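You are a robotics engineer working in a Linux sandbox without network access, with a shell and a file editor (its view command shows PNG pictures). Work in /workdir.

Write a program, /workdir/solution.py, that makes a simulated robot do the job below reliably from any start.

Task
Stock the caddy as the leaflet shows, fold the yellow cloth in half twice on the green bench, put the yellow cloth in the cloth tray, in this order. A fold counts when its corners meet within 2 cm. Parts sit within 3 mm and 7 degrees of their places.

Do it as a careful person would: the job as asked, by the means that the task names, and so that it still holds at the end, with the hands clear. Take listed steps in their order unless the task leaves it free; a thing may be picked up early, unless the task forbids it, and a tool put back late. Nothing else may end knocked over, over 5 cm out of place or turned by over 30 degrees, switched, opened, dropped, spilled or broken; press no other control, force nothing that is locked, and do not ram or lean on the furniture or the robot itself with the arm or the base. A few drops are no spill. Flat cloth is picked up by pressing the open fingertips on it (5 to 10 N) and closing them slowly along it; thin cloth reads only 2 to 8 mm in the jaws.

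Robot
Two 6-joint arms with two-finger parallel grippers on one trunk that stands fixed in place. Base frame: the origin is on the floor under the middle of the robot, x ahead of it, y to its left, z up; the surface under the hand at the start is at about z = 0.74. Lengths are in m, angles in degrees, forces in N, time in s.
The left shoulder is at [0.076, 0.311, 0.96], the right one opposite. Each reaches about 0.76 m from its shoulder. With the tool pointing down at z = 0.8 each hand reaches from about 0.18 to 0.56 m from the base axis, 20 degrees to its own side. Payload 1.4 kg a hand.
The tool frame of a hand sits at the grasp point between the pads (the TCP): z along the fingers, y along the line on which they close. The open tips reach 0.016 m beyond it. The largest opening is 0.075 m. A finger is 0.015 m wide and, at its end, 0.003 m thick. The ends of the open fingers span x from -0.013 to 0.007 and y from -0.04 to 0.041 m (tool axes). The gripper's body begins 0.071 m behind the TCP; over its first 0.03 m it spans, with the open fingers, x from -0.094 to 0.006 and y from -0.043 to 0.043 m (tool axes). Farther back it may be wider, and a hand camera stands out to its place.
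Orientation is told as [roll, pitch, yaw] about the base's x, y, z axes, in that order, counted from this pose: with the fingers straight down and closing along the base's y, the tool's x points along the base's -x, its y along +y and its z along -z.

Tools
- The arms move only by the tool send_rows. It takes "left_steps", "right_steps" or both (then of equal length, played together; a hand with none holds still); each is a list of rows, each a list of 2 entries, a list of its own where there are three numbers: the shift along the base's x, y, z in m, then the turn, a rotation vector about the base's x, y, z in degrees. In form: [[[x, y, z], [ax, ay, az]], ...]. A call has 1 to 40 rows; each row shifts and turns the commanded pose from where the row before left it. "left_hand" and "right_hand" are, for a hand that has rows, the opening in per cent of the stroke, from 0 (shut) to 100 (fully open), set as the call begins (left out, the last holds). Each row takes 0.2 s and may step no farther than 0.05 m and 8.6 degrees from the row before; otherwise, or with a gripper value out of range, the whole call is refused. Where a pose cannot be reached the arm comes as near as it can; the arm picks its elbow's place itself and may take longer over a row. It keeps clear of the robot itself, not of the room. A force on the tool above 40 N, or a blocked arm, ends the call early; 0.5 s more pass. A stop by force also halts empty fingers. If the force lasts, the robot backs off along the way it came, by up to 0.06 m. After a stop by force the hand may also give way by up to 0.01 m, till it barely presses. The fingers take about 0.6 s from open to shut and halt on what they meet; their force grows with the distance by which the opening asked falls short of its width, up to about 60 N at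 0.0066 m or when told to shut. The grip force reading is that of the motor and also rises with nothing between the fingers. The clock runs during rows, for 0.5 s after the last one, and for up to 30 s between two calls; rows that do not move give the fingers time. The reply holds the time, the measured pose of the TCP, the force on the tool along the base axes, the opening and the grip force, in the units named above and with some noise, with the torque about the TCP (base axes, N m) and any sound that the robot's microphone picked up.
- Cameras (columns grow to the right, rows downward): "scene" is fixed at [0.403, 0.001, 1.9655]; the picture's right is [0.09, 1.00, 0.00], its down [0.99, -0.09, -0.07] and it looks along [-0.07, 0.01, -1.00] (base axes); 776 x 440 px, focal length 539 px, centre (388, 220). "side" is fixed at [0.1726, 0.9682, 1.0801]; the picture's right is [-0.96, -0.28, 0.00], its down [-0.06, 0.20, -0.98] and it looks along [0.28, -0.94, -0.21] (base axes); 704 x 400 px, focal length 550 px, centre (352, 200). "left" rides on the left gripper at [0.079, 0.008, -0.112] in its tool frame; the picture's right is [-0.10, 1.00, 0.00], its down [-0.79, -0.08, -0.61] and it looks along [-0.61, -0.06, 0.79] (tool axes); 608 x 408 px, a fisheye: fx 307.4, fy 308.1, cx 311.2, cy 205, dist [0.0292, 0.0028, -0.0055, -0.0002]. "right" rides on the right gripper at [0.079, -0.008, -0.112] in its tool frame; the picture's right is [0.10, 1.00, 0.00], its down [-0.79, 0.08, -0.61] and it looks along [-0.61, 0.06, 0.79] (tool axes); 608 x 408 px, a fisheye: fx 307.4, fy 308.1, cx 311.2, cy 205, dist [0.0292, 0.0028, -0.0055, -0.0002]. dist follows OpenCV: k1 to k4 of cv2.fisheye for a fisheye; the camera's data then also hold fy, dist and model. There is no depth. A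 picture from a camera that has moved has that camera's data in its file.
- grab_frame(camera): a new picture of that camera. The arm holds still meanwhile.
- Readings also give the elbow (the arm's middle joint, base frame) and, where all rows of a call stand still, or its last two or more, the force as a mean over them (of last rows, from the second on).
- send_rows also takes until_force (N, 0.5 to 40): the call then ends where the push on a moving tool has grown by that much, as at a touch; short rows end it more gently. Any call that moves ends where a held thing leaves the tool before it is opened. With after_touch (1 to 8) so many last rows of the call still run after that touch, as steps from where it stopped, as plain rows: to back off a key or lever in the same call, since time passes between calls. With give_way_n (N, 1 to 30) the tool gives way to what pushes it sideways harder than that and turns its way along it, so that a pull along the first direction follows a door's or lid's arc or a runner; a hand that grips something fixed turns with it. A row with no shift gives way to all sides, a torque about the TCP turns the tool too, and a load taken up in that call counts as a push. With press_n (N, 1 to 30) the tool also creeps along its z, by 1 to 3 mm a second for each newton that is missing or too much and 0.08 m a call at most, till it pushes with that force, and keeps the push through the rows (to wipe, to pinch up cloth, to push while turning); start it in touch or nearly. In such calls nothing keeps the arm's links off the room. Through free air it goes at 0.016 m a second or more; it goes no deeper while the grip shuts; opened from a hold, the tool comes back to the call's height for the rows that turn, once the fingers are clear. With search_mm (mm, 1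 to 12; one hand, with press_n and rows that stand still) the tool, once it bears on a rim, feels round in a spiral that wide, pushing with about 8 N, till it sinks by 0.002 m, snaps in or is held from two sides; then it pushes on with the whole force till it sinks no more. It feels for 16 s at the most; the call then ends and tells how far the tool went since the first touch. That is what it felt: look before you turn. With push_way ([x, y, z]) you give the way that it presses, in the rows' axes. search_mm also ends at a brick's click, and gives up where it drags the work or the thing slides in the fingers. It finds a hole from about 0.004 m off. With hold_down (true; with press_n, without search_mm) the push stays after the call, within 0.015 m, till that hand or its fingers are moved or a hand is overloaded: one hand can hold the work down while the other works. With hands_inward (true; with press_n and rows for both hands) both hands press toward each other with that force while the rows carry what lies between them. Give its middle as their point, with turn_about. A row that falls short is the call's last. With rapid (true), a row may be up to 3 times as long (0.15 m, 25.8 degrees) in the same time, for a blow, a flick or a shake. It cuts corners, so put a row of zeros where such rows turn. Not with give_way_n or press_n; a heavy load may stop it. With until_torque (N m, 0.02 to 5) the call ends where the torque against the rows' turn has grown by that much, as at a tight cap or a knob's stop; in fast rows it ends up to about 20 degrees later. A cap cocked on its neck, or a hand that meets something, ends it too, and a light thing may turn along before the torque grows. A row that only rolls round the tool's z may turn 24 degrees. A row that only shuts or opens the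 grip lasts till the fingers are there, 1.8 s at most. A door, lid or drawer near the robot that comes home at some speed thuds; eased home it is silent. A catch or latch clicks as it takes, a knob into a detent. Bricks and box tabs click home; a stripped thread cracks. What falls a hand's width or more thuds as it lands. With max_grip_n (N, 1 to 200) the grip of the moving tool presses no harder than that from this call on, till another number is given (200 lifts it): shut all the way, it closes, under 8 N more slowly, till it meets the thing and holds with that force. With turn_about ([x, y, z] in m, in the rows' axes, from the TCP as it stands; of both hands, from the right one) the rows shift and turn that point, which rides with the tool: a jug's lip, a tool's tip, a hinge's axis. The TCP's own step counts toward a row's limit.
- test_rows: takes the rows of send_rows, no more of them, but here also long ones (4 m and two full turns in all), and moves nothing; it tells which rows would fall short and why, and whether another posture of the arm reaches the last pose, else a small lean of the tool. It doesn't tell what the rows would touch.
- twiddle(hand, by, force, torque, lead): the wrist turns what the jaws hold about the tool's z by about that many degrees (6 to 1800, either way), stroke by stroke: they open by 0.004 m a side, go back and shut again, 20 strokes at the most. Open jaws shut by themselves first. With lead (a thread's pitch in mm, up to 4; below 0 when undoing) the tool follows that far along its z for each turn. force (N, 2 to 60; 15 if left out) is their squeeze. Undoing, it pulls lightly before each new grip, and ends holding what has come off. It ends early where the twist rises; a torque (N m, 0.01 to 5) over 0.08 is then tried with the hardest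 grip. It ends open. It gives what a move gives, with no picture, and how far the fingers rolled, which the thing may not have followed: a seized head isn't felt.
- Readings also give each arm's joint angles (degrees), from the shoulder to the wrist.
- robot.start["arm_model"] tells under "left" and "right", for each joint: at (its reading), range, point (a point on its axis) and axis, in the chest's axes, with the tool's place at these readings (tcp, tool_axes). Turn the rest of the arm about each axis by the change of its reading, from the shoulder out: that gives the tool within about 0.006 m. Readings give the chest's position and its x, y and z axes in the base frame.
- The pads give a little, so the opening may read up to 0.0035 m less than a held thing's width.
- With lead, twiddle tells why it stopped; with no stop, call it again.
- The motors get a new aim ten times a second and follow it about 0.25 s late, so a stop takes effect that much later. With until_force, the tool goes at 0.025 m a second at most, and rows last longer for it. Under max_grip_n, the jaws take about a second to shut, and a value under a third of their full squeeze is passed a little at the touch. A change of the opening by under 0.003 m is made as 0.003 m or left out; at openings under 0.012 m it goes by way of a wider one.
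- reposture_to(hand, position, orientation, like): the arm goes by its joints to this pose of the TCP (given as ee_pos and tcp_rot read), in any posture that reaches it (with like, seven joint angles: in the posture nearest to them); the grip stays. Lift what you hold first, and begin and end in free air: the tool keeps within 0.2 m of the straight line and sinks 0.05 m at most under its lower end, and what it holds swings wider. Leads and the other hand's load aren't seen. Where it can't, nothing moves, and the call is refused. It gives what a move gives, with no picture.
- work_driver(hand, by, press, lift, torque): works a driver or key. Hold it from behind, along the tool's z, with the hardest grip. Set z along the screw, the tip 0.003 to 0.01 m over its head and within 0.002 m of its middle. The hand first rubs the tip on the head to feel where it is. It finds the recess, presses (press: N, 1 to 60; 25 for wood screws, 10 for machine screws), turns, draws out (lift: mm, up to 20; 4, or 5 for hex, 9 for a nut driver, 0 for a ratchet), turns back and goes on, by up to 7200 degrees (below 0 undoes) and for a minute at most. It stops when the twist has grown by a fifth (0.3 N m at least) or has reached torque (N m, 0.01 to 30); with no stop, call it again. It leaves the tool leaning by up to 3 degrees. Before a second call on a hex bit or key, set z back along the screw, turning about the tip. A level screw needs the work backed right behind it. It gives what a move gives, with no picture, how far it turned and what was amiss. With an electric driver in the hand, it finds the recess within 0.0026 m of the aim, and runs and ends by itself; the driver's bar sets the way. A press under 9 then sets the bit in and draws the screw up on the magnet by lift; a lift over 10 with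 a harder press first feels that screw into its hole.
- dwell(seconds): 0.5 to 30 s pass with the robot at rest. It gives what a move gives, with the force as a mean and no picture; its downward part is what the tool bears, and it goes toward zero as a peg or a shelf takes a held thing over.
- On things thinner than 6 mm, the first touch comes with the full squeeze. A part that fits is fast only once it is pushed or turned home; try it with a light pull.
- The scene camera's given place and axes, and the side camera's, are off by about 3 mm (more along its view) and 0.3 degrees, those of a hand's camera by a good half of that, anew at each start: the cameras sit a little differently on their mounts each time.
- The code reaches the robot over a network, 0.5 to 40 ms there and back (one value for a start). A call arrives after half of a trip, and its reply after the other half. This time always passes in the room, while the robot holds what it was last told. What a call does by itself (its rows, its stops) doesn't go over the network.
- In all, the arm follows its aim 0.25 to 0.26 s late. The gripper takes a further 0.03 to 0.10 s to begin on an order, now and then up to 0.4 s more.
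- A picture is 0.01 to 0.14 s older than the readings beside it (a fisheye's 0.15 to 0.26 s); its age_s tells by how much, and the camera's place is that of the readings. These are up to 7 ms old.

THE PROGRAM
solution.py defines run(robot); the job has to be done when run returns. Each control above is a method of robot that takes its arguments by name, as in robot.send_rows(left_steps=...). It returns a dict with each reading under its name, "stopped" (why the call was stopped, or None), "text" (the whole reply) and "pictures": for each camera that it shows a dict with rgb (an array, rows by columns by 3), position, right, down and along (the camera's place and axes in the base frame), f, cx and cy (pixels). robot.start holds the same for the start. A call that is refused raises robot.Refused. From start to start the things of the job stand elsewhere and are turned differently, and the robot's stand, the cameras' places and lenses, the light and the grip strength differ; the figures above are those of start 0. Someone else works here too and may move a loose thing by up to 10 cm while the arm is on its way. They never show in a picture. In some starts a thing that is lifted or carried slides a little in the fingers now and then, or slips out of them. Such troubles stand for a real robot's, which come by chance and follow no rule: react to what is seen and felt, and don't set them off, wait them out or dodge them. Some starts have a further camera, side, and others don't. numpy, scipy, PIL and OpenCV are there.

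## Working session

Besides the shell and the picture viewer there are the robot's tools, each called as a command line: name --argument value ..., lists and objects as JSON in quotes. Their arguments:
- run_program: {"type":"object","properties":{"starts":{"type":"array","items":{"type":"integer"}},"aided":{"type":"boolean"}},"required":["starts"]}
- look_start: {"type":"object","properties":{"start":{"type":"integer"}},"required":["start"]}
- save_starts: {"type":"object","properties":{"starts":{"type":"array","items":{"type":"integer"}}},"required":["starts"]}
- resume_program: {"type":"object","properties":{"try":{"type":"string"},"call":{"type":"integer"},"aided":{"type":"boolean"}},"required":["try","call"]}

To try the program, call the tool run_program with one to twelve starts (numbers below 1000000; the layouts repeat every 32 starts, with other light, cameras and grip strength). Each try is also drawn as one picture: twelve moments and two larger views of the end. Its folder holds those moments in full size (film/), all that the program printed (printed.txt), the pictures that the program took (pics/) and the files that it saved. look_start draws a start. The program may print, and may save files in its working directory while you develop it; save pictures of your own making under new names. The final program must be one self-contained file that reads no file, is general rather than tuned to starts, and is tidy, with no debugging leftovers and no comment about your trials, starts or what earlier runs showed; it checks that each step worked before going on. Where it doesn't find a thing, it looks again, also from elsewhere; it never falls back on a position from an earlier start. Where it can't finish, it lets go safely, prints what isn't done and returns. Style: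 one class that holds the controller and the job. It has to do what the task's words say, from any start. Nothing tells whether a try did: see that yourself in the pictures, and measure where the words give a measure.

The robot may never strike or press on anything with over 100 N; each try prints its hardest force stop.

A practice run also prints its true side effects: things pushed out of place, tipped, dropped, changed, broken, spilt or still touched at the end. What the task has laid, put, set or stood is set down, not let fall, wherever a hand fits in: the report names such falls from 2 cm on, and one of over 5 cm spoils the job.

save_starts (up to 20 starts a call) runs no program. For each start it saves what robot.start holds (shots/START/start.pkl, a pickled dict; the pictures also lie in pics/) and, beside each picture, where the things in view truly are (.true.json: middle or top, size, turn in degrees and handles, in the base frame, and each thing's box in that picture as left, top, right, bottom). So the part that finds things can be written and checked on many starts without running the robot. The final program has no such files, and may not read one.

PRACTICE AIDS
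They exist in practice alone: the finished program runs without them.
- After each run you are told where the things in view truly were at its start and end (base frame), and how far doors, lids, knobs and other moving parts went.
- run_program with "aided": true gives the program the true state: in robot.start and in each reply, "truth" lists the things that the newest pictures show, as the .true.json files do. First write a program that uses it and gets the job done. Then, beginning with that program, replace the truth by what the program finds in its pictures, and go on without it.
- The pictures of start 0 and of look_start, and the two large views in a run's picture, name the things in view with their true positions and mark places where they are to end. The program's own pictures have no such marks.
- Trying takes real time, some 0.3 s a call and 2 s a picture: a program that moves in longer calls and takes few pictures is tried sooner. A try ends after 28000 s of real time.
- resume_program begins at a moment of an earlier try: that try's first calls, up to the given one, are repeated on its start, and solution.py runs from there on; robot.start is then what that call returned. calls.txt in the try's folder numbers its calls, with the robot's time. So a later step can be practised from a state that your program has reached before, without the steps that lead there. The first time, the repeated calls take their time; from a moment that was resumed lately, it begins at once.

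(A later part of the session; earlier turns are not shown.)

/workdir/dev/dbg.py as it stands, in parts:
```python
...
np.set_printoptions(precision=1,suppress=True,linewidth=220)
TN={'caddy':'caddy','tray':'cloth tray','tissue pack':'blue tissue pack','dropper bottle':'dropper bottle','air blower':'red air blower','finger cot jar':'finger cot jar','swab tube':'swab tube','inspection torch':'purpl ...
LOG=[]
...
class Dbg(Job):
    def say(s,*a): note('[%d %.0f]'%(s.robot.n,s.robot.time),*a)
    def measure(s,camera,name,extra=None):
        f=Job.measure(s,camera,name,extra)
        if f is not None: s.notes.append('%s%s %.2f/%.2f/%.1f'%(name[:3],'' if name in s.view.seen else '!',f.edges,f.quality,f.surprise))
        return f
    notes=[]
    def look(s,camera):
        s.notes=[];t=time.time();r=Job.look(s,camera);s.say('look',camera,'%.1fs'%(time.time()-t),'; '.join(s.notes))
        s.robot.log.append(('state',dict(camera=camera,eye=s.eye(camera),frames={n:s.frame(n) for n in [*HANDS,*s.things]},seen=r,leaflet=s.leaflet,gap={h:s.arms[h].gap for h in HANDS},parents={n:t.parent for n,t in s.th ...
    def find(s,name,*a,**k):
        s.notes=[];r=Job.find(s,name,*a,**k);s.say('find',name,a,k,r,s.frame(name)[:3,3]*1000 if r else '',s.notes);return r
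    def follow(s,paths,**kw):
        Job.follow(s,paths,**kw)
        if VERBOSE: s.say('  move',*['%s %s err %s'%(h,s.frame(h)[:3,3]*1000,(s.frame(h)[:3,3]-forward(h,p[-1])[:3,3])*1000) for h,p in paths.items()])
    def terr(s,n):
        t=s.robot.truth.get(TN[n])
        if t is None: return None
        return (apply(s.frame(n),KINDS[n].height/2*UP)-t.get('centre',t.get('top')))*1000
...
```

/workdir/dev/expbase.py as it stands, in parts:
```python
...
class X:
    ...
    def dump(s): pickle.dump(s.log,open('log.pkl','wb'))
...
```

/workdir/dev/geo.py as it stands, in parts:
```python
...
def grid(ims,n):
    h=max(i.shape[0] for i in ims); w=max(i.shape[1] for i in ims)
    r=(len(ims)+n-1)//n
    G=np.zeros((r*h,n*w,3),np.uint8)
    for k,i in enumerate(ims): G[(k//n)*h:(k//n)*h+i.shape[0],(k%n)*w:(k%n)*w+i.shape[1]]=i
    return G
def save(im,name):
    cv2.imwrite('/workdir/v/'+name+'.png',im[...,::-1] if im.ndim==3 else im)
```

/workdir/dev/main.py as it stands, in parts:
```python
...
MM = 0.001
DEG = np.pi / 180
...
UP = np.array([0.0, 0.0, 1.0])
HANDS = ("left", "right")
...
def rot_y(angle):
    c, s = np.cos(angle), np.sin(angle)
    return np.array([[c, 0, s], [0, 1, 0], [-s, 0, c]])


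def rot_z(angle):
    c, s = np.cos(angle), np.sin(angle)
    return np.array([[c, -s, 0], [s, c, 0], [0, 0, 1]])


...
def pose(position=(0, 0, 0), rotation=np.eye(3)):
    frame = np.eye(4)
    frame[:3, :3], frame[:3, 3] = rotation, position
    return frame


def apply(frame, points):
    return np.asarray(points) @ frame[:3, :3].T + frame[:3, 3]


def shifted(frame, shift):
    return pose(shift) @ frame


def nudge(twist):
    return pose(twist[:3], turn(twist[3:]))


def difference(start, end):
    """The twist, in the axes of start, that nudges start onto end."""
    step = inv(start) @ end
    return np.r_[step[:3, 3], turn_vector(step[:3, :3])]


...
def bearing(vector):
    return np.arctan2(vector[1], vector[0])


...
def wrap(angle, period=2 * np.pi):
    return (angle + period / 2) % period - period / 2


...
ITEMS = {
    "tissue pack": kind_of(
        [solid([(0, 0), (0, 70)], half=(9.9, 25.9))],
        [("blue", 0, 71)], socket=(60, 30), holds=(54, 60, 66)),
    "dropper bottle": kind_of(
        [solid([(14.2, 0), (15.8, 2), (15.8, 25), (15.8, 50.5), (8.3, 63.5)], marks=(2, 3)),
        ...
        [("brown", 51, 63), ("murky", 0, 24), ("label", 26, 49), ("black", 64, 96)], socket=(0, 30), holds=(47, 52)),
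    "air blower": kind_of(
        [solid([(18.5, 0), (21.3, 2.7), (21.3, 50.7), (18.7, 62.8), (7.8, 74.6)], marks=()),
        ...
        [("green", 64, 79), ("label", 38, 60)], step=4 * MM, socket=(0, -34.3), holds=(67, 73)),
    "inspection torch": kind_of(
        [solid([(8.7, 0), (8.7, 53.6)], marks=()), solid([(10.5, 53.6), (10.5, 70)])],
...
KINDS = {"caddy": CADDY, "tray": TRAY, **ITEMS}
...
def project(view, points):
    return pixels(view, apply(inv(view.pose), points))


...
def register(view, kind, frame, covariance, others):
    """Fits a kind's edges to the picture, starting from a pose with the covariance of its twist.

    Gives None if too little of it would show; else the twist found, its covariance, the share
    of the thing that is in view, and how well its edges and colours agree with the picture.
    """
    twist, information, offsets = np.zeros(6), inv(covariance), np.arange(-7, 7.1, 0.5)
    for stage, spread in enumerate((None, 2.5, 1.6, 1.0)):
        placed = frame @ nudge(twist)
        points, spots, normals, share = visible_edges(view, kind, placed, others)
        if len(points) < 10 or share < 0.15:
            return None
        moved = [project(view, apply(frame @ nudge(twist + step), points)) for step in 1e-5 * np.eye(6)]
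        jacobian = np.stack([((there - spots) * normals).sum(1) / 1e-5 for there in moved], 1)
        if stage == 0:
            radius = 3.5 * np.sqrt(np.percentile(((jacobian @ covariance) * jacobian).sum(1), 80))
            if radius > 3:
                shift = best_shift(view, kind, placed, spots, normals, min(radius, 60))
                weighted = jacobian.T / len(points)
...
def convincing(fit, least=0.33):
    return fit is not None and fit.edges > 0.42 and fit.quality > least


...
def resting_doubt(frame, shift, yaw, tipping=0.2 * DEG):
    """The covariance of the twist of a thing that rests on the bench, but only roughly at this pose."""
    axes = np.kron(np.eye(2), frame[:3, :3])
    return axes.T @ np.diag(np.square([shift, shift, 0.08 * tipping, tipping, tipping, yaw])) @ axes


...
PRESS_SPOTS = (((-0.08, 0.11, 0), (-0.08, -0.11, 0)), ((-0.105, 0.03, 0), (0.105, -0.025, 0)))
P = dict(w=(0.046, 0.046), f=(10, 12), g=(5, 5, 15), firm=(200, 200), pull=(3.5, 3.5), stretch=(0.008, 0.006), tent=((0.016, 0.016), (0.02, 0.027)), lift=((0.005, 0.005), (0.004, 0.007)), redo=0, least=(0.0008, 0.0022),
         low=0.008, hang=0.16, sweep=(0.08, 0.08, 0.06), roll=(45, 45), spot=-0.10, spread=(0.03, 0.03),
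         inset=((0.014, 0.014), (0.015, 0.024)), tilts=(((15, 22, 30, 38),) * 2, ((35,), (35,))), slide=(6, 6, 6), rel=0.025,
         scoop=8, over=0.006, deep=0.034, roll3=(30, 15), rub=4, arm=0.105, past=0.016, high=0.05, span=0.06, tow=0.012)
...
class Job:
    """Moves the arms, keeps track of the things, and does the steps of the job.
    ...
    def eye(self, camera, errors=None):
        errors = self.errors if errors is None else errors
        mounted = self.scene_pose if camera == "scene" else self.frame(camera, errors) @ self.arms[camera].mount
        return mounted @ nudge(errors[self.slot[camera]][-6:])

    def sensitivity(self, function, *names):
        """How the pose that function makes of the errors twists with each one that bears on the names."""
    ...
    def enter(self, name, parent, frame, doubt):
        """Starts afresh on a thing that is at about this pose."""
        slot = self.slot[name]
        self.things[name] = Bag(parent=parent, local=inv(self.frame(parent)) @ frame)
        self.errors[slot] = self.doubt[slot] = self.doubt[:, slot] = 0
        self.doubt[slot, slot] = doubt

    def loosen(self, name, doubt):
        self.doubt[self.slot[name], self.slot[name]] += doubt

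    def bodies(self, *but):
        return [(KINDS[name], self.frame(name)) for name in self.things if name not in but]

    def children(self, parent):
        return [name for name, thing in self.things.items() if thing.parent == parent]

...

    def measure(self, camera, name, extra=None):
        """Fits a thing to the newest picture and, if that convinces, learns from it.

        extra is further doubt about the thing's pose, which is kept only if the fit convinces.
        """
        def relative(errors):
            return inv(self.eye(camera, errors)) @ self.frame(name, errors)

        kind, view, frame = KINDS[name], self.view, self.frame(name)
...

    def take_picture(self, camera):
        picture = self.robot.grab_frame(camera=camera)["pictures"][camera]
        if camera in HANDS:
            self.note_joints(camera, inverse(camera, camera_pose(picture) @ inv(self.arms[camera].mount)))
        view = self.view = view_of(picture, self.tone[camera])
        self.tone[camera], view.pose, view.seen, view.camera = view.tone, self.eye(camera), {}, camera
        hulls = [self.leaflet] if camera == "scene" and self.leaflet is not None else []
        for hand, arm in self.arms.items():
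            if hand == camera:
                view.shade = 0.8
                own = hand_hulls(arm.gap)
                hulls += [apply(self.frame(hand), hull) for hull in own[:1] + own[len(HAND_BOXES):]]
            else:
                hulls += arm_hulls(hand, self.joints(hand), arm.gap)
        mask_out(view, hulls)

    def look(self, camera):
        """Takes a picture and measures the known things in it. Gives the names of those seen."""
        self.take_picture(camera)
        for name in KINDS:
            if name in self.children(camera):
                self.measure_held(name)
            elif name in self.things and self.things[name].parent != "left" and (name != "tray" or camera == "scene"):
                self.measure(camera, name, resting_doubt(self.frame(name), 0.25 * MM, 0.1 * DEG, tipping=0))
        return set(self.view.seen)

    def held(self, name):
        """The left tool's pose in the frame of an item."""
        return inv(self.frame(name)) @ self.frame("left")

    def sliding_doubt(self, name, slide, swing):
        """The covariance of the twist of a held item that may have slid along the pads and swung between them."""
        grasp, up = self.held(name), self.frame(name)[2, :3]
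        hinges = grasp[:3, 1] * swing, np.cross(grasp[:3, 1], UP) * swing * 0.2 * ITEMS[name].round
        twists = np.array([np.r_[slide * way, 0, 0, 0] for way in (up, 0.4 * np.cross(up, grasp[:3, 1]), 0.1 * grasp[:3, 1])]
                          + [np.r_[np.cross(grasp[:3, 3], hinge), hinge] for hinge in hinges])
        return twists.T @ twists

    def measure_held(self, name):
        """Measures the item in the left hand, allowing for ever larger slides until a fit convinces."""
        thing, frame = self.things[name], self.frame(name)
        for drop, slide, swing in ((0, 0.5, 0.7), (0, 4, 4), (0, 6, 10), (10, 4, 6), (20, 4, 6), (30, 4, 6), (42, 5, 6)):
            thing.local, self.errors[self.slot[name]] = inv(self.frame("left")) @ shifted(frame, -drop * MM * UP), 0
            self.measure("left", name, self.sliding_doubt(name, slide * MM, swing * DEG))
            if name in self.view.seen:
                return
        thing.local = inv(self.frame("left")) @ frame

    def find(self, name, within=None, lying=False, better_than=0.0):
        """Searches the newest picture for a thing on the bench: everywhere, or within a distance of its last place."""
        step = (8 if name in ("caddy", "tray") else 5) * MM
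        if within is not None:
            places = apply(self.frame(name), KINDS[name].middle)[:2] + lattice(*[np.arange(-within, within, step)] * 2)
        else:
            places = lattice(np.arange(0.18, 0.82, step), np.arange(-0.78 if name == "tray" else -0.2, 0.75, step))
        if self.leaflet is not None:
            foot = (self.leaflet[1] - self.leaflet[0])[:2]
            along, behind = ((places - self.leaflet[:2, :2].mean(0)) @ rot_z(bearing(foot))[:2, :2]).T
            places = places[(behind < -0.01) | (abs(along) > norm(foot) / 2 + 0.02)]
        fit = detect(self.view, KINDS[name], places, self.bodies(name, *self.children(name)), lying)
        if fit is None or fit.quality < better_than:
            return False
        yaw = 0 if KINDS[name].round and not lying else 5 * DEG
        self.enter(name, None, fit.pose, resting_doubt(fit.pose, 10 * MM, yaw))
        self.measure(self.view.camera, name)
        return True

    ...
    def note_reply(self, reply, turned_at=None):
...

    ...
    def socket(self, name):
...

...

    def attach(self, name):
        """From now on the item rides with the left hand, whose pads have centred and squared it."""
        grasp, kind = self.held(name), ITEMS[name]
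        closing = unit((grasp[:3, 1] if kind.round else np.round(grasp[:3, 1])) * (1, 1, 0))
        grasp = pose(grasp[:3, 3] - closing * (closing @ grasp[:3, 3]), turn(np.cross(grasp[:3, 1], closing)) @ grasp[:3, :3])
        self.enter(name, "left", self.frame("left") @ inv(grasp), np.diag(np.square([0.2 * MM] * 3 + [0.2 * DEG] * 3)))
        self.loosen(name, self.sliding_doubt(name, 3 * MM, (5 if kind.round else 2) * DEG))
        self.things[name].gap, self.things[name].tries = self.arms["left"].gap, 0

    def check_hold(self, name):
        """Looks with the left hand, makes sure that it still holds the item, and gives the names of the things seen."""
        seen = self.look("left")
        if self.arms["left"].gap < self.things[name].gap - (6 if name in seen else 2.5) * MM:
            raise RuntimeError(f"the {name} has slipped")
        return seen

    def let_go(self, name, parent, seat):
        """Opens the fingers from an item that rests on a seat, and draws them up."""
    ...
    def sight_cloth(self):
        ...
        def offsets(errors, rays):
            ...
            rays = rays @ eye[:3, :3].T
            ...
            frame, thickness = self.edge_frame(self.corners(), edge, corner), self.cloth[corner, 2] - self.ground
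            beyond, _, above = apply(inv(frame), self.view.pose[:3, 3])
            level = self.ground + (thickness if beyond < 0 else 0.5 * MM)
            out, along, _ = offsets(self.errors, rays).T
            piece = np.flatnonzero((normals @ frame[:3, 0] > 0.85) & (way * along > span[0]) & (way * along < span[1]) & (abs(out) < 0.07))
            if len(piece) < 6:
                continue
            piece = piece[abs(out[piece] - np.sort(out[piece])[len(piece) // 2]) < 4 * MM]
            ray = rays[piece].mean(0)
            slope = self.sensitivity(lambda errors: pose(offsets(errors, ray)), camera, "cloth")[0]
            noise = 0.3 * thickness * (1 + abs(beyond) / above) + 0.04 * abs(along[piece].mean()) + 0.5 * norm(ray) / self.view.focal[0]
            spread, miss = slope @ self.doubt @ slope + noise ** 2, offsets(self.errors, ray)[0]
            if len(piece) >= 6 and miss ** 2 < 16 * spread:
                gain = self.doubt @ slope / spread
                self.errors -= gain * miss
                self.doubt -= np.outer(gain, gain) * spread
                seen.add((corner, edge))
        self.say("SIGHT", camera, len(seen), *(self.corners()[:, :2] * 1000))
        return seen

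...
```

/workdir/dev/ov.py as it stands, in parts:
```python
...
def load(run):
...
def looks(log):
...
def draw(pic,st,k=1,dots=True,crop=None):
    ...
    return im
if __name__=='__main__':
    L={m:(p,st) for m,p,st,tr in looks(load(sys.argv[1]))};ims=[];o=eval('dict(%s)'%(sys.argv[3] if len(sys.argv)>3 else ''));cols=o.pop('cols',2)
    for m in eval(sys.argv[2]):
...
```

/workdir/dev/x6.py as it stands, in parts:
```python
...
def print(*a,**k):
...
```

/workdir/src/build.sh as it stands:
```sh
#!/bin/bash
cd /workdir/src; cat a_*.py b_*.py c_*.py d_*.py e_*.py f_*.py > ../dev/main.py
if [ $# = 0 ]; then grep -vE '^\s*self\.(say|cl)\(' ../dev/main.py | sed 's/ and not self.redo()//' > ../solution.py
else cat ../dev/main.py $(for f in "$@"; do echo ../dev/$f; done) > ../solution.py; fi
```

View /workdir/v/a.png

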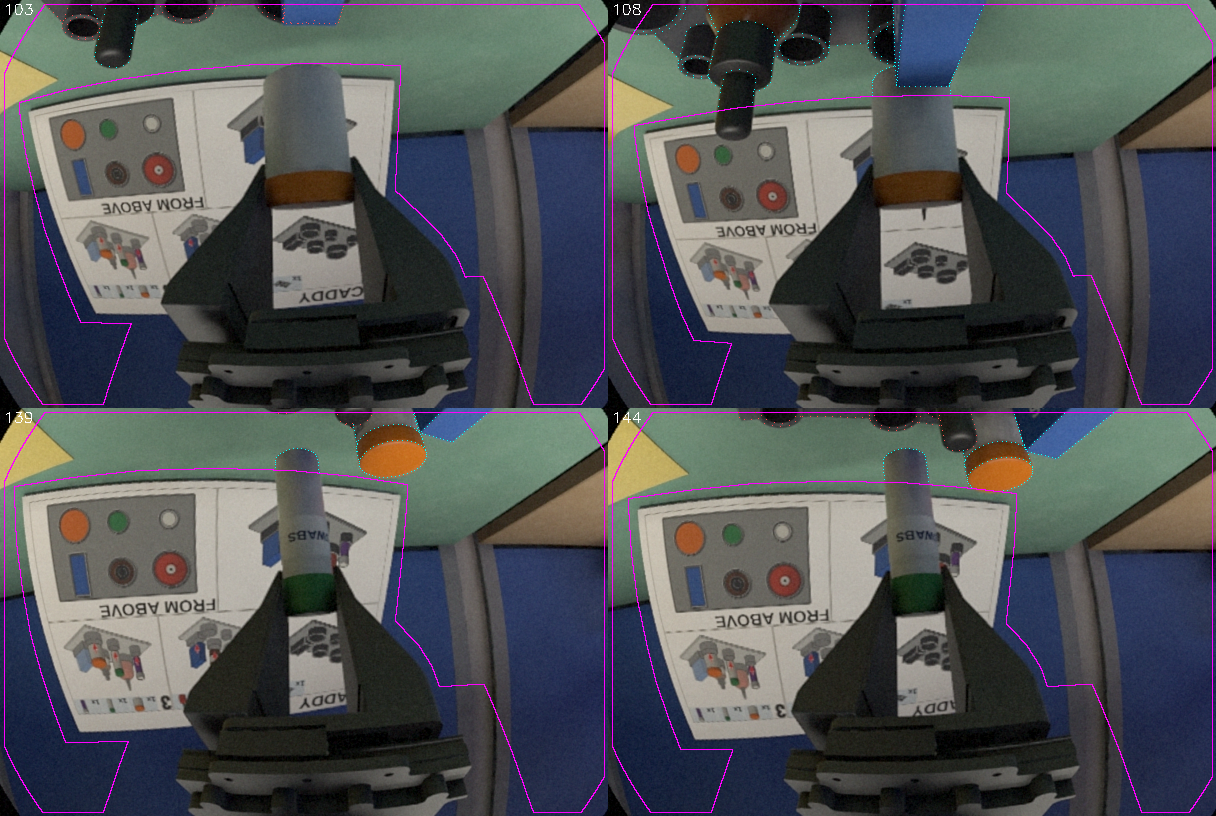

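```bash
cd /workdir/src; cp c_core.py ../dev/c_core_38.txt; cp d_caddy.py ../dev/d_caddy_38.txt; cp e_cloth.py ../dev/e_cloth_38.txt
python - <<'E'
import re
s=open('c_core.py').read()
a=s.index('    def measure(self, camera, name, extra=None):');b=s.index('    def take_picture')
s=s[:a]+'''    def fit(self, name, frame, extra, size_doubt=0.0):
        """Fits a thing to the newest picture, starting from a pose that is in further doubt by extra."""
        def relative(errors):
            return inv(self.eye(view.camera, errors)) @ self.frame(name, errors)

        kind, view = KINDS[name], self.view
        view.pose = self.eye(view.camera)
        sight = apply(inv(frame), view.pose[:3, 3]) - kind.middle
        if norm(project(view, apply(frame, kind.middle)) - view.centre) > 420 or view.camera in HANDS and norm(sight) > 0.42:
            return None
        matrix = self.sensitivity(relative, view.camera, name)
        blur = 0.3 * norm(sight) / view.focal[0]
        flaw = np.diag([blur ** 2] * 3 + [(blur / kind.reach) ** 2] * 3)
        flaw[:3, :3] += np.outer(sight, sight) * (2 * blur / kind.reach + size_doubt) ** 2
        prior = matrix @ self.doubt @ matrix.T + extra + flaw
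        fit = register(view, kind, frame, prior, self.bodies(name))
        return fit and Bag(**vars(fit), start=frame, extra=extra, matrix=matrix, prior=prior, flaw=flaw, relative=relative)

    def accept(self, name, fit):
        """Learns from a fit if it convinces."""
        if not convincing(fit) or fit.surprise > 6:
            self.view.missed |= {name} if fit and fit.share > 0.3 else set()
            return
        thing = self.things[name]
        thing.local, self.errors[self.slot[name]] = inv(self.frame(thing.parent)) @ fit.start, 0
        self.loosen(name, fit.extra)
        gain, found = self.doubt @ fit.matrix.T @ inv(fit.prior), fit.relative(self.errors) @ nudge(fit.twist)
        self.errors += gain @ fit.twist
        self.errors += gain @ (difference(fit.relative(self.errors), found) - fit.flaw @ inv(fit.prior) @ fit.twist)
        self.doubt -= gain @ (fit.prior - fit.covariance) @ gain.T
        self.doubt = (self.doubt + self.doubt.T) / 2
        self.view.seen[name], self.view.pose = fit, self.eye(self.view.camera)

    def learn(self, miss, noise, *names):
        """Learns that a length, which miss makes of the errors, is about zero. False if that cannot be."""
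        slope = self.sensitivity(lambda errors: pose((miss(errors), 0, 0)), *names)[0]
        spread = slope @ self.doubt @ slope + noise ** 2
        if miss(self.errors) ** 2 > 16 * spread:
            return False
        gain = self.doubt @ slope / spread
        self.errors -= gain * miss(self.errors)
        self.doubt -= np.outer(gain, gain) * spread
        return True

'''+s[b:]
s=s.replace("""        self.tone[camera], view.pose, view.seen, view.camera = view.tone, self.eye(camera), {}, camera
""","""        self.tone[camera], view.pose, view.camera, view.seen, view.missed = view.tone, self.eye(camera), camera, {}, set()
""")
s=s.replace("""                self.measure(camera, name, resting_doubt(self.frame(name), 0.25 * MM, 0.1 * DEG, tipping=0))
""","""                self.measure(name)
""")
s=s.replace("""    def held(self, name):
""","""    def measure(self, name):
        frame = self.frame(name)
        self.accept(name, self.fit(name, frame, resting_doubt(frame, 0.25 * MM, 0.1 * DEG, tipping=0)))

    def held(self, name):
""")
a=s.index('    def measure_held');b=s.index('    def find(')
s=s[:a]+'''    def measure_held(self, name):
        """Measures the item in the left hand. It counts as slid or swung only if that fits clearly better."""
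        def merit(fit):
            return fit.quality if convincing(fit) and fit.surprise < 6 else 0

        frame, tool, thing = self.frame(name), self.frame("left"), self.things[name]
        best = self.fit(name, frame, self.sliding_doubt(name, P["still"] * MM, P["still"] * 1.4 * DEG), P["size"])
        bar = merit(best) + P["bar"]
        for drop, swing in SLIPS if merit(best) < 0.9 * thing.quality else SLIPS[:1]:
            start = shifted(tool @ pose(rotation=rot_y(swing * DEG)) @ inv(tool) @ frame, -drop * MM * UP)
            fit = self.fit(name, start, self.sliding_doubt(name, 4 * MM, 6 * DEG), P["size"])
            if merit(fit) - 0.002 * (drop + abs(swing)) > bar:
                best, bar = fit, merit(fit) - 0.002 * (drop + abs(swing))
                self.say("SLID", drop, swing, fit.twist * (1000, 1000, 1000, 57, 57, 57), "%.2f" % bar)
        thing.quality = max(thing.quality, merit(best))
        self.accept(name, best)

'''+s[b:]
s=s.replace("        self.measure(self.view.camera, name)\n","        self.measure(name)\n")
s=s.replace("STILL = ","# Where to look for an item that has moved in the fingers: (how far it slid down in mm, how far it swung in degrees).\nSLIPS = ((0, 0), (0, 14), (0, -14), (0, 30), (0, -30), (9, 0), (18, 0), (28, 0), (40, 0))\nSTILL = ")
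s=s.replace("P = dict(","P = dict(still=0.1, size=0.06, bar=0.06, ")
s=s.replace("least=(0.0008, 0.0022)","least=(0.0008, 0.002)")
open('c_core.py','w').write(s)

s=open('b_vision.py').read()
s=s.replace("if len(points) < 10 or share < 0.15:","if len(points) < (10 if share > 0.15 else 30):")
open('b_vision.py','w').write(s)

s=open('e_cloth.py').read()
a=s.index('            ray = rays[piece].mean(0)');b=s.index('        self.say("SIGHT"')
s=s[:a]+'''            ray = rays[piece].mean(0)
            noise = 0.3 * thickness * (1 + abs(beyond) / above) + 0.04 * abs(along[piece].mean()) + 0.5 * norm(ray) / self.view.focal[0]
            if len(piece) >= 6 and self.learn(lambda errors: offsets(errors, ray)[0], noise, camera, "cloth"):
                seen.add((corner, edge))
'''+s[b:]
open('e_cloth.py','w').write(s)

s=open('d_caddy.py').read()
a=s.index('    def attach(');b=s.index('    def check_hold')
s=s[:a]+'''    def attach(self, name):
        """From now on the item rides with the left hand, whose pads have centred and squared it."""
        def local(errors):
            return inv(self.frame("left", errors)) @ self.frame(name, errors)

        kind, change = ITEMS[name], np.eye(len(self.errors))
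        change[self.slot[name]] = self.sensitivity(local, name, "left")
        self.things[name] = Bag(parent="left", local=local(self.errors), gap=self.arms["left"].gap, quality=0, tries=0)
        self.errors[self.slot[name]], self.doubt = 0, change @ self.doubt @ change.T
        closing = self.held(name)[:3, 1]
        shoves = np.array([np.r_[3 * MM * closing, 0, 0, 0], np.r_[0, 0, 0, 3 * DEG * np.cross(closing, UP)],
                           np.r_[0, 0, 0, 4 * DEG * UP * (not kind.round)]])
        self.loosen(name, shoves.T @ shoves + self.sliding_doubt(name, 0.5 * MM, P["swing"] * DEG))
        for point in [0 * UP, kind.height * UP] + [0.03 * np.cross(np.round(closing), UP)] * (not kind.round):
            self.learn(lambda errors: apply(local(errors), point)[1], 0.4 * MM, name)

'''+s[b:]
open('d_caddy.py','w').write(s)
s=open('c_core.py').read().replace("P = dict(","P = dict(swing=1.0, ");open('c_core.py','w').write(s)

s=open('../dev/dbg.py').read()
a=s.index("    def measure(s,camera");b=s.index("    notes=[]")
s=s[:a]+'''    def accept(s,name,f):
        Job.accept(s,name,f)
        if f is not None: s.notes.append('%s%s %.2f/%.2f/%.1f'%(name[:3],'' if name in s.view.seen else '!',f.edges,f.quality,f.surprise))
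'''+s[b:]
open('../dev/dbg.py','w').write(s)
E
./build.sh dbg.py x6.py v_.py; cd ../dev
cat > replay.py <<'E'
# replays the caddy phase of a logged run through the present estimator
from ov import *
import main,time
np.set_printoptions(precision=1,suppress=True,linewidth=200)
TN={'tissue pack':'blue tissue pack','air blower':'red air blower','inspection torch':'purple inspection torch'}
class R:
    def grab_frame(s,camera): return s.last
class J(Job):
    def say(s,*a): s.said.append(' '.join(map(str,a)))
def replay(run,most=110,hi=9999):
    L=load(run);r=R();r.start=L[0][2];j=J(r);j.said=[];n=0;prev={};c=None;out=[];k_=0
    for k,kw,rep in L[1:]:
        if k!='state': n+=1
        if k=='grab_frame': r.last=rep;T={t['name']:t for t in rep.get('truth') or []};c=T.get('caddy',c)
        elif k!='state': j.note_reply(rep)
        else:
            if kw['camera']=='right' or k_>most or n>hi: break
            j.leaflet=kw['leaflet']
            for nm in [x for x in j.things if x not in kw['parents']]: del j.things[nm]
            for nm,par in kw['parents'].items():
                F=kw['frames'][nm];old=j.things[nm].parent if nm in j.things else 0
                if par=='left':
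                    if old!='left': j.attach(nm)
                elif par=='caddy':
                    if old!=par: j.enter(nm,par,j.socket(nm),resting_doubt(j.socket(nm),.7*MM,DEG))
                elif old!=par or norm((F-prev[nm])[:3,3])>.012: j.enter(nm,None,F,resting_doubt(F,8*MM,0 if KINDS[nm].round and F[2,2]>.9 else 4*DEG))
            prev=kw['frames'];j.said=[];k_+=1;j.look(kw['camera'])
            for nm in j.children('left'):
                t=T.get(TN.get(nm,nm))
                if t is None or kw['camera']!='left': continue
                kd=ITEMS[nm];y=bearing(j.frame('caddy')[:,0]);Rz=rot_z(y+wrap(c['yaw']*DEG-y,np.pi/2))
                d=(np.array(t['centre'])-c['centre'])@Rz*1000-(*kd.socket,kd.height*500-6.5)
                def est(fc,fi): return apply(inv(fc@pose(np.r_[kd.socket,10.5]*MM))@fi,kd.height/2*UP)*1000-kd.height*500*UP,np.arccos(min(1,fi[2,2]))/DEG
                e,a=est(j.frame('caddy'),j.frame(nm));e0,a0=est(prev['caddy'],prev[nm]);f=j.view.seen.get(nm)
                out.append(dict(run=run,n=n,name=nm[:3],d=d,err=e-d,old=e0-d,tip=a,tip0=a0,true=t['tilt'],q=f.quality if f else 0,said=j.said,cad='caddy' in j.view.seen))
    return out
def show(o): print(o['run'],o['n'],o['name'],'at',o['d'],'err',o['err'],'old',o['old'],'tip %.0f/%.0f/%d'%(o['tip'],o['tip0'],o['true']),'q%.2f'%o['q'],'' if o['cad'] else 'nocad',*o['said'][-1:])
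if __name__=='__main__':
    from multiprocessing import Pool
    cv2.setNumThreads(1)
    P.update(eval('dict(%s)'%(sys.argv[3] if len(sys.argv)>3 else '')))
    with Pool(2) as p: O=sum(p.map(replay,sys.argv[2].split(','),1),[])
    pickle.dump(O,open('/tmp/rp_%s.pkl'%sys.argv[1],'wb'))
E
cat > rstat.py <<'E'
from replay import *
for tag in sys.argv[1].split(','):
  O=pickle.load(open('/tmp/rp_%s.pkl'%tag,'rb'));print('==',tag,len(O),'slid',sum(bool(o['said']) for o in O),'unseen',sum(o['q']==0 for o in O))
  for nm in 'tis dro air fin swa ins'.split():
    S=[o for o in O if o['name']==nm and norm(o['d'][:2])<9 and 18<o['d'][2]<42 and o['true']<4]
    if not S: continue
    f=lambda key:'xy rms %.1f max %.1f z %.1f+-%.1f'%(np.sqrt(np.mean([norm(o[key][:2])**2 for o in S])),max(norm(o[key][:2]) for o in S),np.mean([o[key][2] for o in S]),np.std([o[key][2] for o in S]))
    print(nm,len(S),'new',f('err'),'tip %.1f'%np.mean([o['tip'] for o in S]),'| old',f('old'))
  if len(sys.argv)>2:
    for o in O:
      if eval(sys.argv[2]): show(o)
E
export OMP_NUM_THREADS=1 OPENBLAS_NUM_THREADS=1; time python replay.py a 38:2,38:8,38:19,38:3,38:5,38:27,38:31,38:17; python rstat.py a "o['said'] or o['q']==0 or abs(o['tip']-o['true'])>4" | cut -c1-190 | head -70
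```

```text
== a 463 slid 70 unseen 0
tis 42 new xy rms 1.4 max 2.6 z -0.4+-0.9 tip 0.6 | old xy rms 2.3 max 3.7 z -1.1+-1.4
dro 12 new xy rms 3.8 max 9.8 z -0.5+-1.7 tip 1.4 | old xy rms 1.1 max 2.1 z 0.1+-1.0
air 11 new xy rms 2.2 max 4.4 z -1.3+-2.8 tip 2.4 | old xy rms 3.9 max 4.9 z -1.8+-0.7
fin 11 new xy rms 1.4 max 2.1 z -0.2+-0.5 tip 0.6 | old xy rms 1.4 max 2.1 z -0.0+-0.5
swa 17 new xy rms 1.7 max 4.3 z -0.1+-1.1 tip 1.1 | old xy rms 2.6 max 6.1 z 1.9+-2.9
ins 9 new xy rms 4.6 max 6.5 z -5.3+-3.4 tip 19.4 | old xy rms 1.2 max 1.7 z -1.6+-2.2
38:2 80 air at [ 0.4 -3.9  2. ] err [-0.3  1.4 -0.8] old [-1.1  3.5 -2.9] tip 5/0/4 q0.83  SLID 0 0 [ 5.5 -2.8 -2.1 -0.8 -2.3 -0. ] 0.83
38:2 142 ins at [ 2.4 -1.6 52.5] err [-1.5 -6.   6.3] old [-1.2  1.8  0.5] tip 31/1/0 q0.46  SLID 0 30 [2.7 0.7 4.2 0.3 1.  0. ] 0.40
38:2 143 ins at [ 2.4 -1.6 52.5] err [-1.6 -6.9 -4.3] old [-1.2  1.4 -0.1] tip 33/1/0 q0.58  SLID 9 0 [ 4.9  1.4 -2.9  2.6  1.6 -0. ] 0.56
38:2 145 ins at [ 2.3 -2.6 28.5] err [-1.6 -4.8 -6.7] old [-1.2  1.  -0.7] tip 32/1/1 q0.54  SLID 9 0 [ 5.1  0.3  5.6  0.7 -0.5  0. ] 0.52
38:2 147 ins at [ 2.4 -0.6 14.5] err [ -1.9   0.7 -10.9] old [-1.9  0.5 -0.5] tip 27/0/1 q0.64  SLID 18 0 [11.3 -0.3 12.5 -0.2 -5.   0.3] 0.60
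38:2 149 ins at [ 2.4 -0.6  0.5] err [ -2.1   0.7 -10.4] old [-2.3  0.9 -0.5] tip 27/1/1 q0.63 
38:2 179 swa at [ 4.5  3.2 23.5] err [-0.7 -2.3  0.2] old [-0.6 -2.9  6.1] tip 3/7/2 q0.56  SLID 0 14 [-1.9  0.3  1.9  0.2 -1.4 -0. ] 0.54
38:2 189 swa at [1.4 2.3 1.5] err [-1.7 -3.6  0.3] old [-1.9 -5.5  4.8] tip 7/2/4 q0.61  SLID 0 0 [-7.6 -0.8  2.8 -0.2  3.6 -0. ] 0.61
38:2 191 swa at [1.4 2.3 1.5] err [-1.7 -3.4  0.5] old [-1.8 -5.   4.8] tip 7/1/4 q0.64  SLID 0 0 [-5.2 -0.6  2.9 -0.   1.2 -0. ] 0.64
38:2 201 swa at [ 1.6 11.3 24.5] err [-1.4 -7.6  2.1] old [-1.3 -3.6  5.9] tip 21/1/10 q0.67  SLID 0 14 [ 1.   0.9 -2.2  0.4  3.1 -0. ] 0.64
38:2 203 swa at [ 1.5  4.3 26.5] err [-1.6 -7.   2. ] old [-1.6 -4.2  6.4] tip 21/1/10 q0.65 
38:2 205 swa at [ 0.5  5.3 21.5] err [-1.1 -6.5  0.7] old [-1.2 -5.2  6.1] tip 20/0/9 q0.57 
38:2 207 swa at [0.5 4.3 7.5] err [-1.  -4.3 -1.2] old [-1.1 -5.2  5.7] tip 19/1/9 q0.62 
38:2 209 swa at [0.5 5.3 5.5] err [-0.9 -3.8 -1.3] old [-1.  -5.5  6.2] tip 19/1/10 q0.63 
38:2 211 swa at [0.5 5.3 5.5] err [-0.8 -3.1 -1.9] old [-1.  -5.5  5.9] tip 18/1/10 q0.63 
38:2 213 swa at [0.5 5.3 4.5] err [-0.8 -3.  -1.2] old [-1.  -5.8  6.6] tip 18/1/10 q0.64 
38:2 216 swa at [ 1.5  4.3 29.5] err [-1.6 -4.7 -1.3] old [-1.8 -7.7  6.1] tip 19/3/8 q0.61 
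38:2 218 swa at [ 3.5  8.2 43.5] err [-1.2  0.4  0.1] old [-1.9 -8.   6.1] tip 6/0/6 q0.56  SLID 0 -14 [-4.6 -1.4  2.  -0.7  2.4 -0.1] 0.53
38:2 223 swa at [ 2.7 15.3 24.5] err [-0.9  1.5 -0. ] old [-1.7 -6.5  0.9] tip 13/1/16 q0.73  SLID 0 14 [-2.3 -0.3  2.2  0.1 -1.8  0. ] 0.70
38:2 231 swa at [ 1.6 10.3 11.5] err [-1.2  2.7 -0.9] old [-1.8 -5.5  0.3] tip 11/1/19 q0.64 
38:2 233 swa at [ 1.6 11.3 11.5] err [-1.2  2.3 -0.9] old [-1.9 -6.1  0.4] tip 11/0/20 q0.64 
38:8 52 tis at [-2.9  0.3 23.5] err [ 1.2 -0.5 -0.5] old [ 2.4 -0.7 -1.9] tip 1/1/2 q0.78  SLID 0 0 [ 2.  -0.2 -0.4 -0.1 -3.5 -0. ] 0.78
38:8 118 air at [-107.3   83.6   19. ] err [-1.5 -2.3 -8.5] old [-1.5 -1.3 -1.1] tip 1/1/1 q0.69  SLID 18 0 [ 8.7 -5.1 -0.4  0.6  0.3 -0. ] 0.65
38:8 125 air at [ 0.7 -2.7 20. ] err [-0.4 -1.8 -8.4] old [-1.  -0.1 -0.7] tip 4/1/8 q0.62  SLID 0 0 [-1.2 -0.6 -0.7  0.4  3.  -0. ] 0.62
38:8 127 air at [ 0.6  0.5 37. ] err [-1.1 -0.8 -8.3] old [-1.1  0.2 -0.8] tip 7/1/9 q0.70  SLID 0 0 [ 2.1 -1.3 -4.5  1.9  1.9 -0. ] 0.70
38:8 131 air at [ 1.7 -2.3 20. ] err [-1.6 -0.6 -9. ] old [-1.6  0.6 -0.3] tip 6/1/11 q0.64 
38:8 134 air at [  5.4 -24.4   4. ] err [-2.5  8.5 -7.5] old [-3.5 11.8 -5.6] tip 17/6/35 q0.60  SLID 0 14 [ 2.7 -3.1 -0.7 -2.   0.  -0.1] 0.57
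38:8 136 air at [  4.7 -19.3   9. ] err [-2.4  7.5 -8.3] old [-3.7 11.2 -6.8] tip 10/0/28 q0.60 
38:19 26 air at [ 3.9 -3.8 24. ] err [-2.1 -0.8 -0.4] old [-1.8  0.1 -1. ] tip 8/2/4 q0.63  SLID 0 0 [-4.3  0.5  1.1 -0.   5.4 -0. ] 0.63
38:19 40 air at [ 1.9 -2.7 22. ] err [-1.7 -0.5 -0.8] old [-1.4  0.2 -1.1] tip 7/2/5 q0.63  SLID 0 0 [ 1.6 -0.5 -0.4 -0.7  1.4 -0. ] 0.63
38:19 42 air at [ 1.1  1.3 21. ] err [-1.1 -1.3 -1.3] old [-0.8 -1.2 -1.9] tip 10/0/8 q0.69  SLID 0 0 [-0.5 -0.1  0.7 -0.5  5.  -0.1] 0.69
38:19 44 air at [ 0.8 -4.7 24. ] err [-1.3 -0.8 -1.9] old [-0.9 -1.2 -2.8] tip 13/3/11 q0.56  SLID 0 0 [ 1.   0.5  0.9  0.1  1.  -0. ] 0.56
38:19 47 air at [ 0.7 -9.7 40. ] err [-1.  -1.5 -0.2] old [-1.1 -1.1 -1.6] tip 10/5/12 q0.62  SLID 0 -14 [-3.5 -2.  -0.5 -2.3  8.6 -0.3] 0.60
38:19 49 air at [ 2.9 -2.8 52. ] err [-1.4 -0.4 -0.3] old [-1.5  0.2 -0.1] tip 8/4/8 q0.65  SLID 0 0 [-0.5  0.5  0.5 -0.   3.5 -0.1] 0.65
38:19 52 air at [ 1.9 -2.7 25. ] err [-1.6 -0.2 -1.4] old [-2.1  1.  -0.3] tip 0/1/3 q0.66  SLID 0 0 [ 6.5  0.1 -0.  -0.1 -3.1  0.1] 0.66
38:19 54 air at [ 2.1  1.3 22. ] err [-1.7 -1.2 -2.3] old [-2.1 -0.1 -1.9] tip 0/1/6 q0.62 
38:19 56 air at [ 2.8 -5.8 25. ] err [-1.7  0.3 -0.6] old [-2.2  1.5 -0.2] tip 4/3/6 q0.71  SLID 0 0 [ 0.8 -0.   1.5 -0.3  2.8 -0.1] 0.71
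38:19 60 air at [ 2.   0.3 21. ] err [-1.9 -0.  -0.4] old [-2.1  0.4 -0.7] tip 3/1/7 q0.70  SLID 0 0 [ 1.   0.1  1.2 -0.3  3.5 -0.1] 0.70
38:19 63 air at [-12.   27.8  -1. ] err [  2.5 -12.6 -11.6] old [  3.8 -11.1  -5.2] tip 5/8/51 q0.39  SLID 18 0 [-14.4  -3.7  -1.8  -3.6   1.5  -0.1] 0.36
38:19 65 air at [-4.5 13.5 15. ] err [  1.3  -8.7 -16.8] old [  1.5  -7.1 -10. ] tip 16/4/30 q0.45  SLID 0 0 [ 1.5 -1.4  2.5 -0.7  9.   0.2] 0.45
38:19 67 air at [-3.6 12.5 15. ] err [  1.3 -10.6 -13.8] old [ 0.9 -7.3 -9.8] tip 22/3/31 q0.48  SLID 0 0 [ 3.  -0.6  6.3 -0.6  3.9  0.1] 0.48
38:19 69 air at [-3.6 12.5 15. ] err [  1.9  -9.4 -10.7] old [ 0.9 -6.5 -9.8] tip 18/1/31 q0.54  SLID 0 -14 [-2.1 -0.9  3.5 -1.3  9.4  0.1] 0.51
38:19 72 air at [-2.7  9.4 33. ] err [  2.2  -9.6 -14.4] old [  1.8  -6.7 -10. ] tip 19/1/32 q0.45  SLID 9 0 [0.2 0.5 6.  0.6 0.1 0. ] 0.43
38:19 74 air at [-0.9  2.4 51. ] err [  1.8  -8.8 -17.6] old [ 2.6 -8.7  2.9] tip 14/5/33 q0.37  SLID 0 0 [ 8.9  0.1 -3.1  0.2 -6.3  0. ] 0.37
38:19 75 air at [-0.9  2.4 51. ] err [ 1.3 -7.   1.5] old [ 2.9 -9.3  3. ] tip 9/6/33 q0.52  SLID 0 -30 [ 1.5  1.2 11.8  0.5  7.5  0.1] 0.46
38:19 77 air at [ 0.3  7.3 22. ] err [ 1.5 -6.9 -1.8] old [ 2.8 -9.3  3.1] tip 3/2/40 q0.47  SLID 0 0 [-2.4 -0.5 -3.3 -0.5  5.  -0.1] 0.47
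38:19 79 air at [-2.8  5.4 20. ] err [ 2.3 -6.6 -1.8] old [ 3.7 -9.3  3.1] tip 3/2/39 q0.48 
38:19 81 air at [-2.8  6.4 20. ] err [ 1.6 -5.4 -1.6] old [ 3.3 -9.2  3.5] tip 2/2/38 q0.46 
38:19 83 air at [-3.6 10.5 17. ] err [ 1.7 -4.9 -2.7] old [ 3.6 -9.1  1.7] tip 0/0/37 q0.43 
38:19 86 air at [-12.9  31.8  -8. ] err [  3.4 -11.2  -1.3] old [  6.9 -16.4  11.2] tip 6/13/69 q0.42  SLID 0 14 [-6.9 -2.5 -9.7 -3.2 -2.1 -0. ] 0.39
38:19 88 air at [-7.3 20.6  8. ] err [  2.8  -8.5 -16.3] old [  4.6 -12.3 -14.5] tip 10/1/49 q0.36  SLID 9 0 [-2.2  0.6  0.6  2.   1.7  0. ] 0.34
38:19 116 dro at [-0.2 -7.  38. ] err [-0.1 -0.5  0.4] old [ 0.1 -0.3  2.5] tip 4/1/1 q0.53  SLID 0 0 [ 2.2 -0.1 -4.1 -0.5  1.7 -0. ] 0.53
38:19 119 dro at [-0. -2. 28.] err [ 2.1  9.6 -1.3] old [-0.7  0.   0.2] tip 1/0/1 q0.47  SLID 0 0 [-2.5  0.8  3.8 -0.  -2.9  0. ] 0.47
38:19 121 dro at [ 0. -1. 13.] err [ 2.1  8.6 -2.7] old [-0.3 -0.1  0.3] tip 4/1/1 q0.40  SLID 0 0 [-6.1 -0.5 -0.6 -0.5  3.4 -0. ] 0.40
38:19 123 dro at [0. 0. 1.] err [ 1.7  9.  -3.4] old [-0.5  0.3 -0.6] tip 4/0/0 q0.43 
38:19 184 ins at [ 2.7 -0.5 22.5] err [-1.8  0.8 -2.9] old [-2.1 -1.5  1.3] tip 3/2/4 q0.66  SLID 0 0 [-3.3 -2.7 -1.8 -1.6  2.2 -0. ] 0.66
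38:19 188 ins at [1.8 1.5 0.5] err [-0.9 -1.2 -1.5] old [-1.4 -2.1  0.5] tip 8/1/3 q0.74  SLID 0 0 [-5.4 -3.2  2.1 -2.7  4.8  0. ] 0.74
38:19 230 swa at [ 1.8  1.2 22.5] err [-1.1 -4.5 -0.2] old [-1.2 -4.7 -2.1] tip 15/4/8 q0.66  SLID 0 14 [-0.9 -0.4 -0.3 -0.   1.4  0. ] 0.63
38:19 232 swa at [ 0.8  1.3 31.5] err [-0.9 -4.7 -0.1] old [-1.  -5.7 -1.4] tip 13/3/6 q0.68 
38:19 234 swa at [ 0.9  2.2 21.5] err [-1.4 -4.8 -0.7] old [-1.5 -6.3 -1.5] tip 11/1/4 q0.63 
38:19 236 swa at [ 0.9  3.2 35.5] err [-0.4 -4.6 -0.5] old [-0.6 -6.5 -1.4] tip 11/2/4 q0.63 
38:19 238 swa at [ 1.9  3.2 23.5] err [-1.3 -4.9 -0.9] old [-1.4 -6.9 -1.6] tip 11/2/4 q0.63 
38:3 69 air at [-0.8  5.4 56. ] err [-0.4 -3.  -9.2] old [-0.6 -4.6 -1.9] tip 1/0/1 q0.75  SLID 18 0 [ 9.3  3.6  1.2 -0.3 -1.1  0. ] 0.71/workdir/dev/main.py:593: RuntimeWarning: invalid value encountered in sqrt
  quality=weights.mean() * np.sqrt(max(colours, 0)), surprise=np.sqrt(twist @ information @ twist))
/workdir/dev/main.py:593: RuntimeWarning: invalid value encountered in sqrt
  quality=weights.mean() * np.sqrt(max(colours, 0)), surprise=np.sqrt(twist @ information @ twist))

real	1m37.479s
user	3m8.339s
sys	0m1.983s
```

```bash
cd /workdir/dev; python - <<'E'
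from ov import *
ims=[]
for run,ms in(('38:2',(163,166,203,223,140,142)),('38:8',(114,116,118)),('38:19',(114,119,44))):
    L={m:(p,st) for m,p,st,tr in looks(load(run))}
    for m in ms:
        im=np.ascontiguousarray(draw(*L[m],k=1.3,dots=False,crop=(190,20,430,290)));cv2.putText(im,'%s %d'%(run,m),(3,14),0,.5,(255,255,255),1);ims.append(im)
geo.save(geo.grid(ims,4),'a')
E
```

```text
(no output)
```

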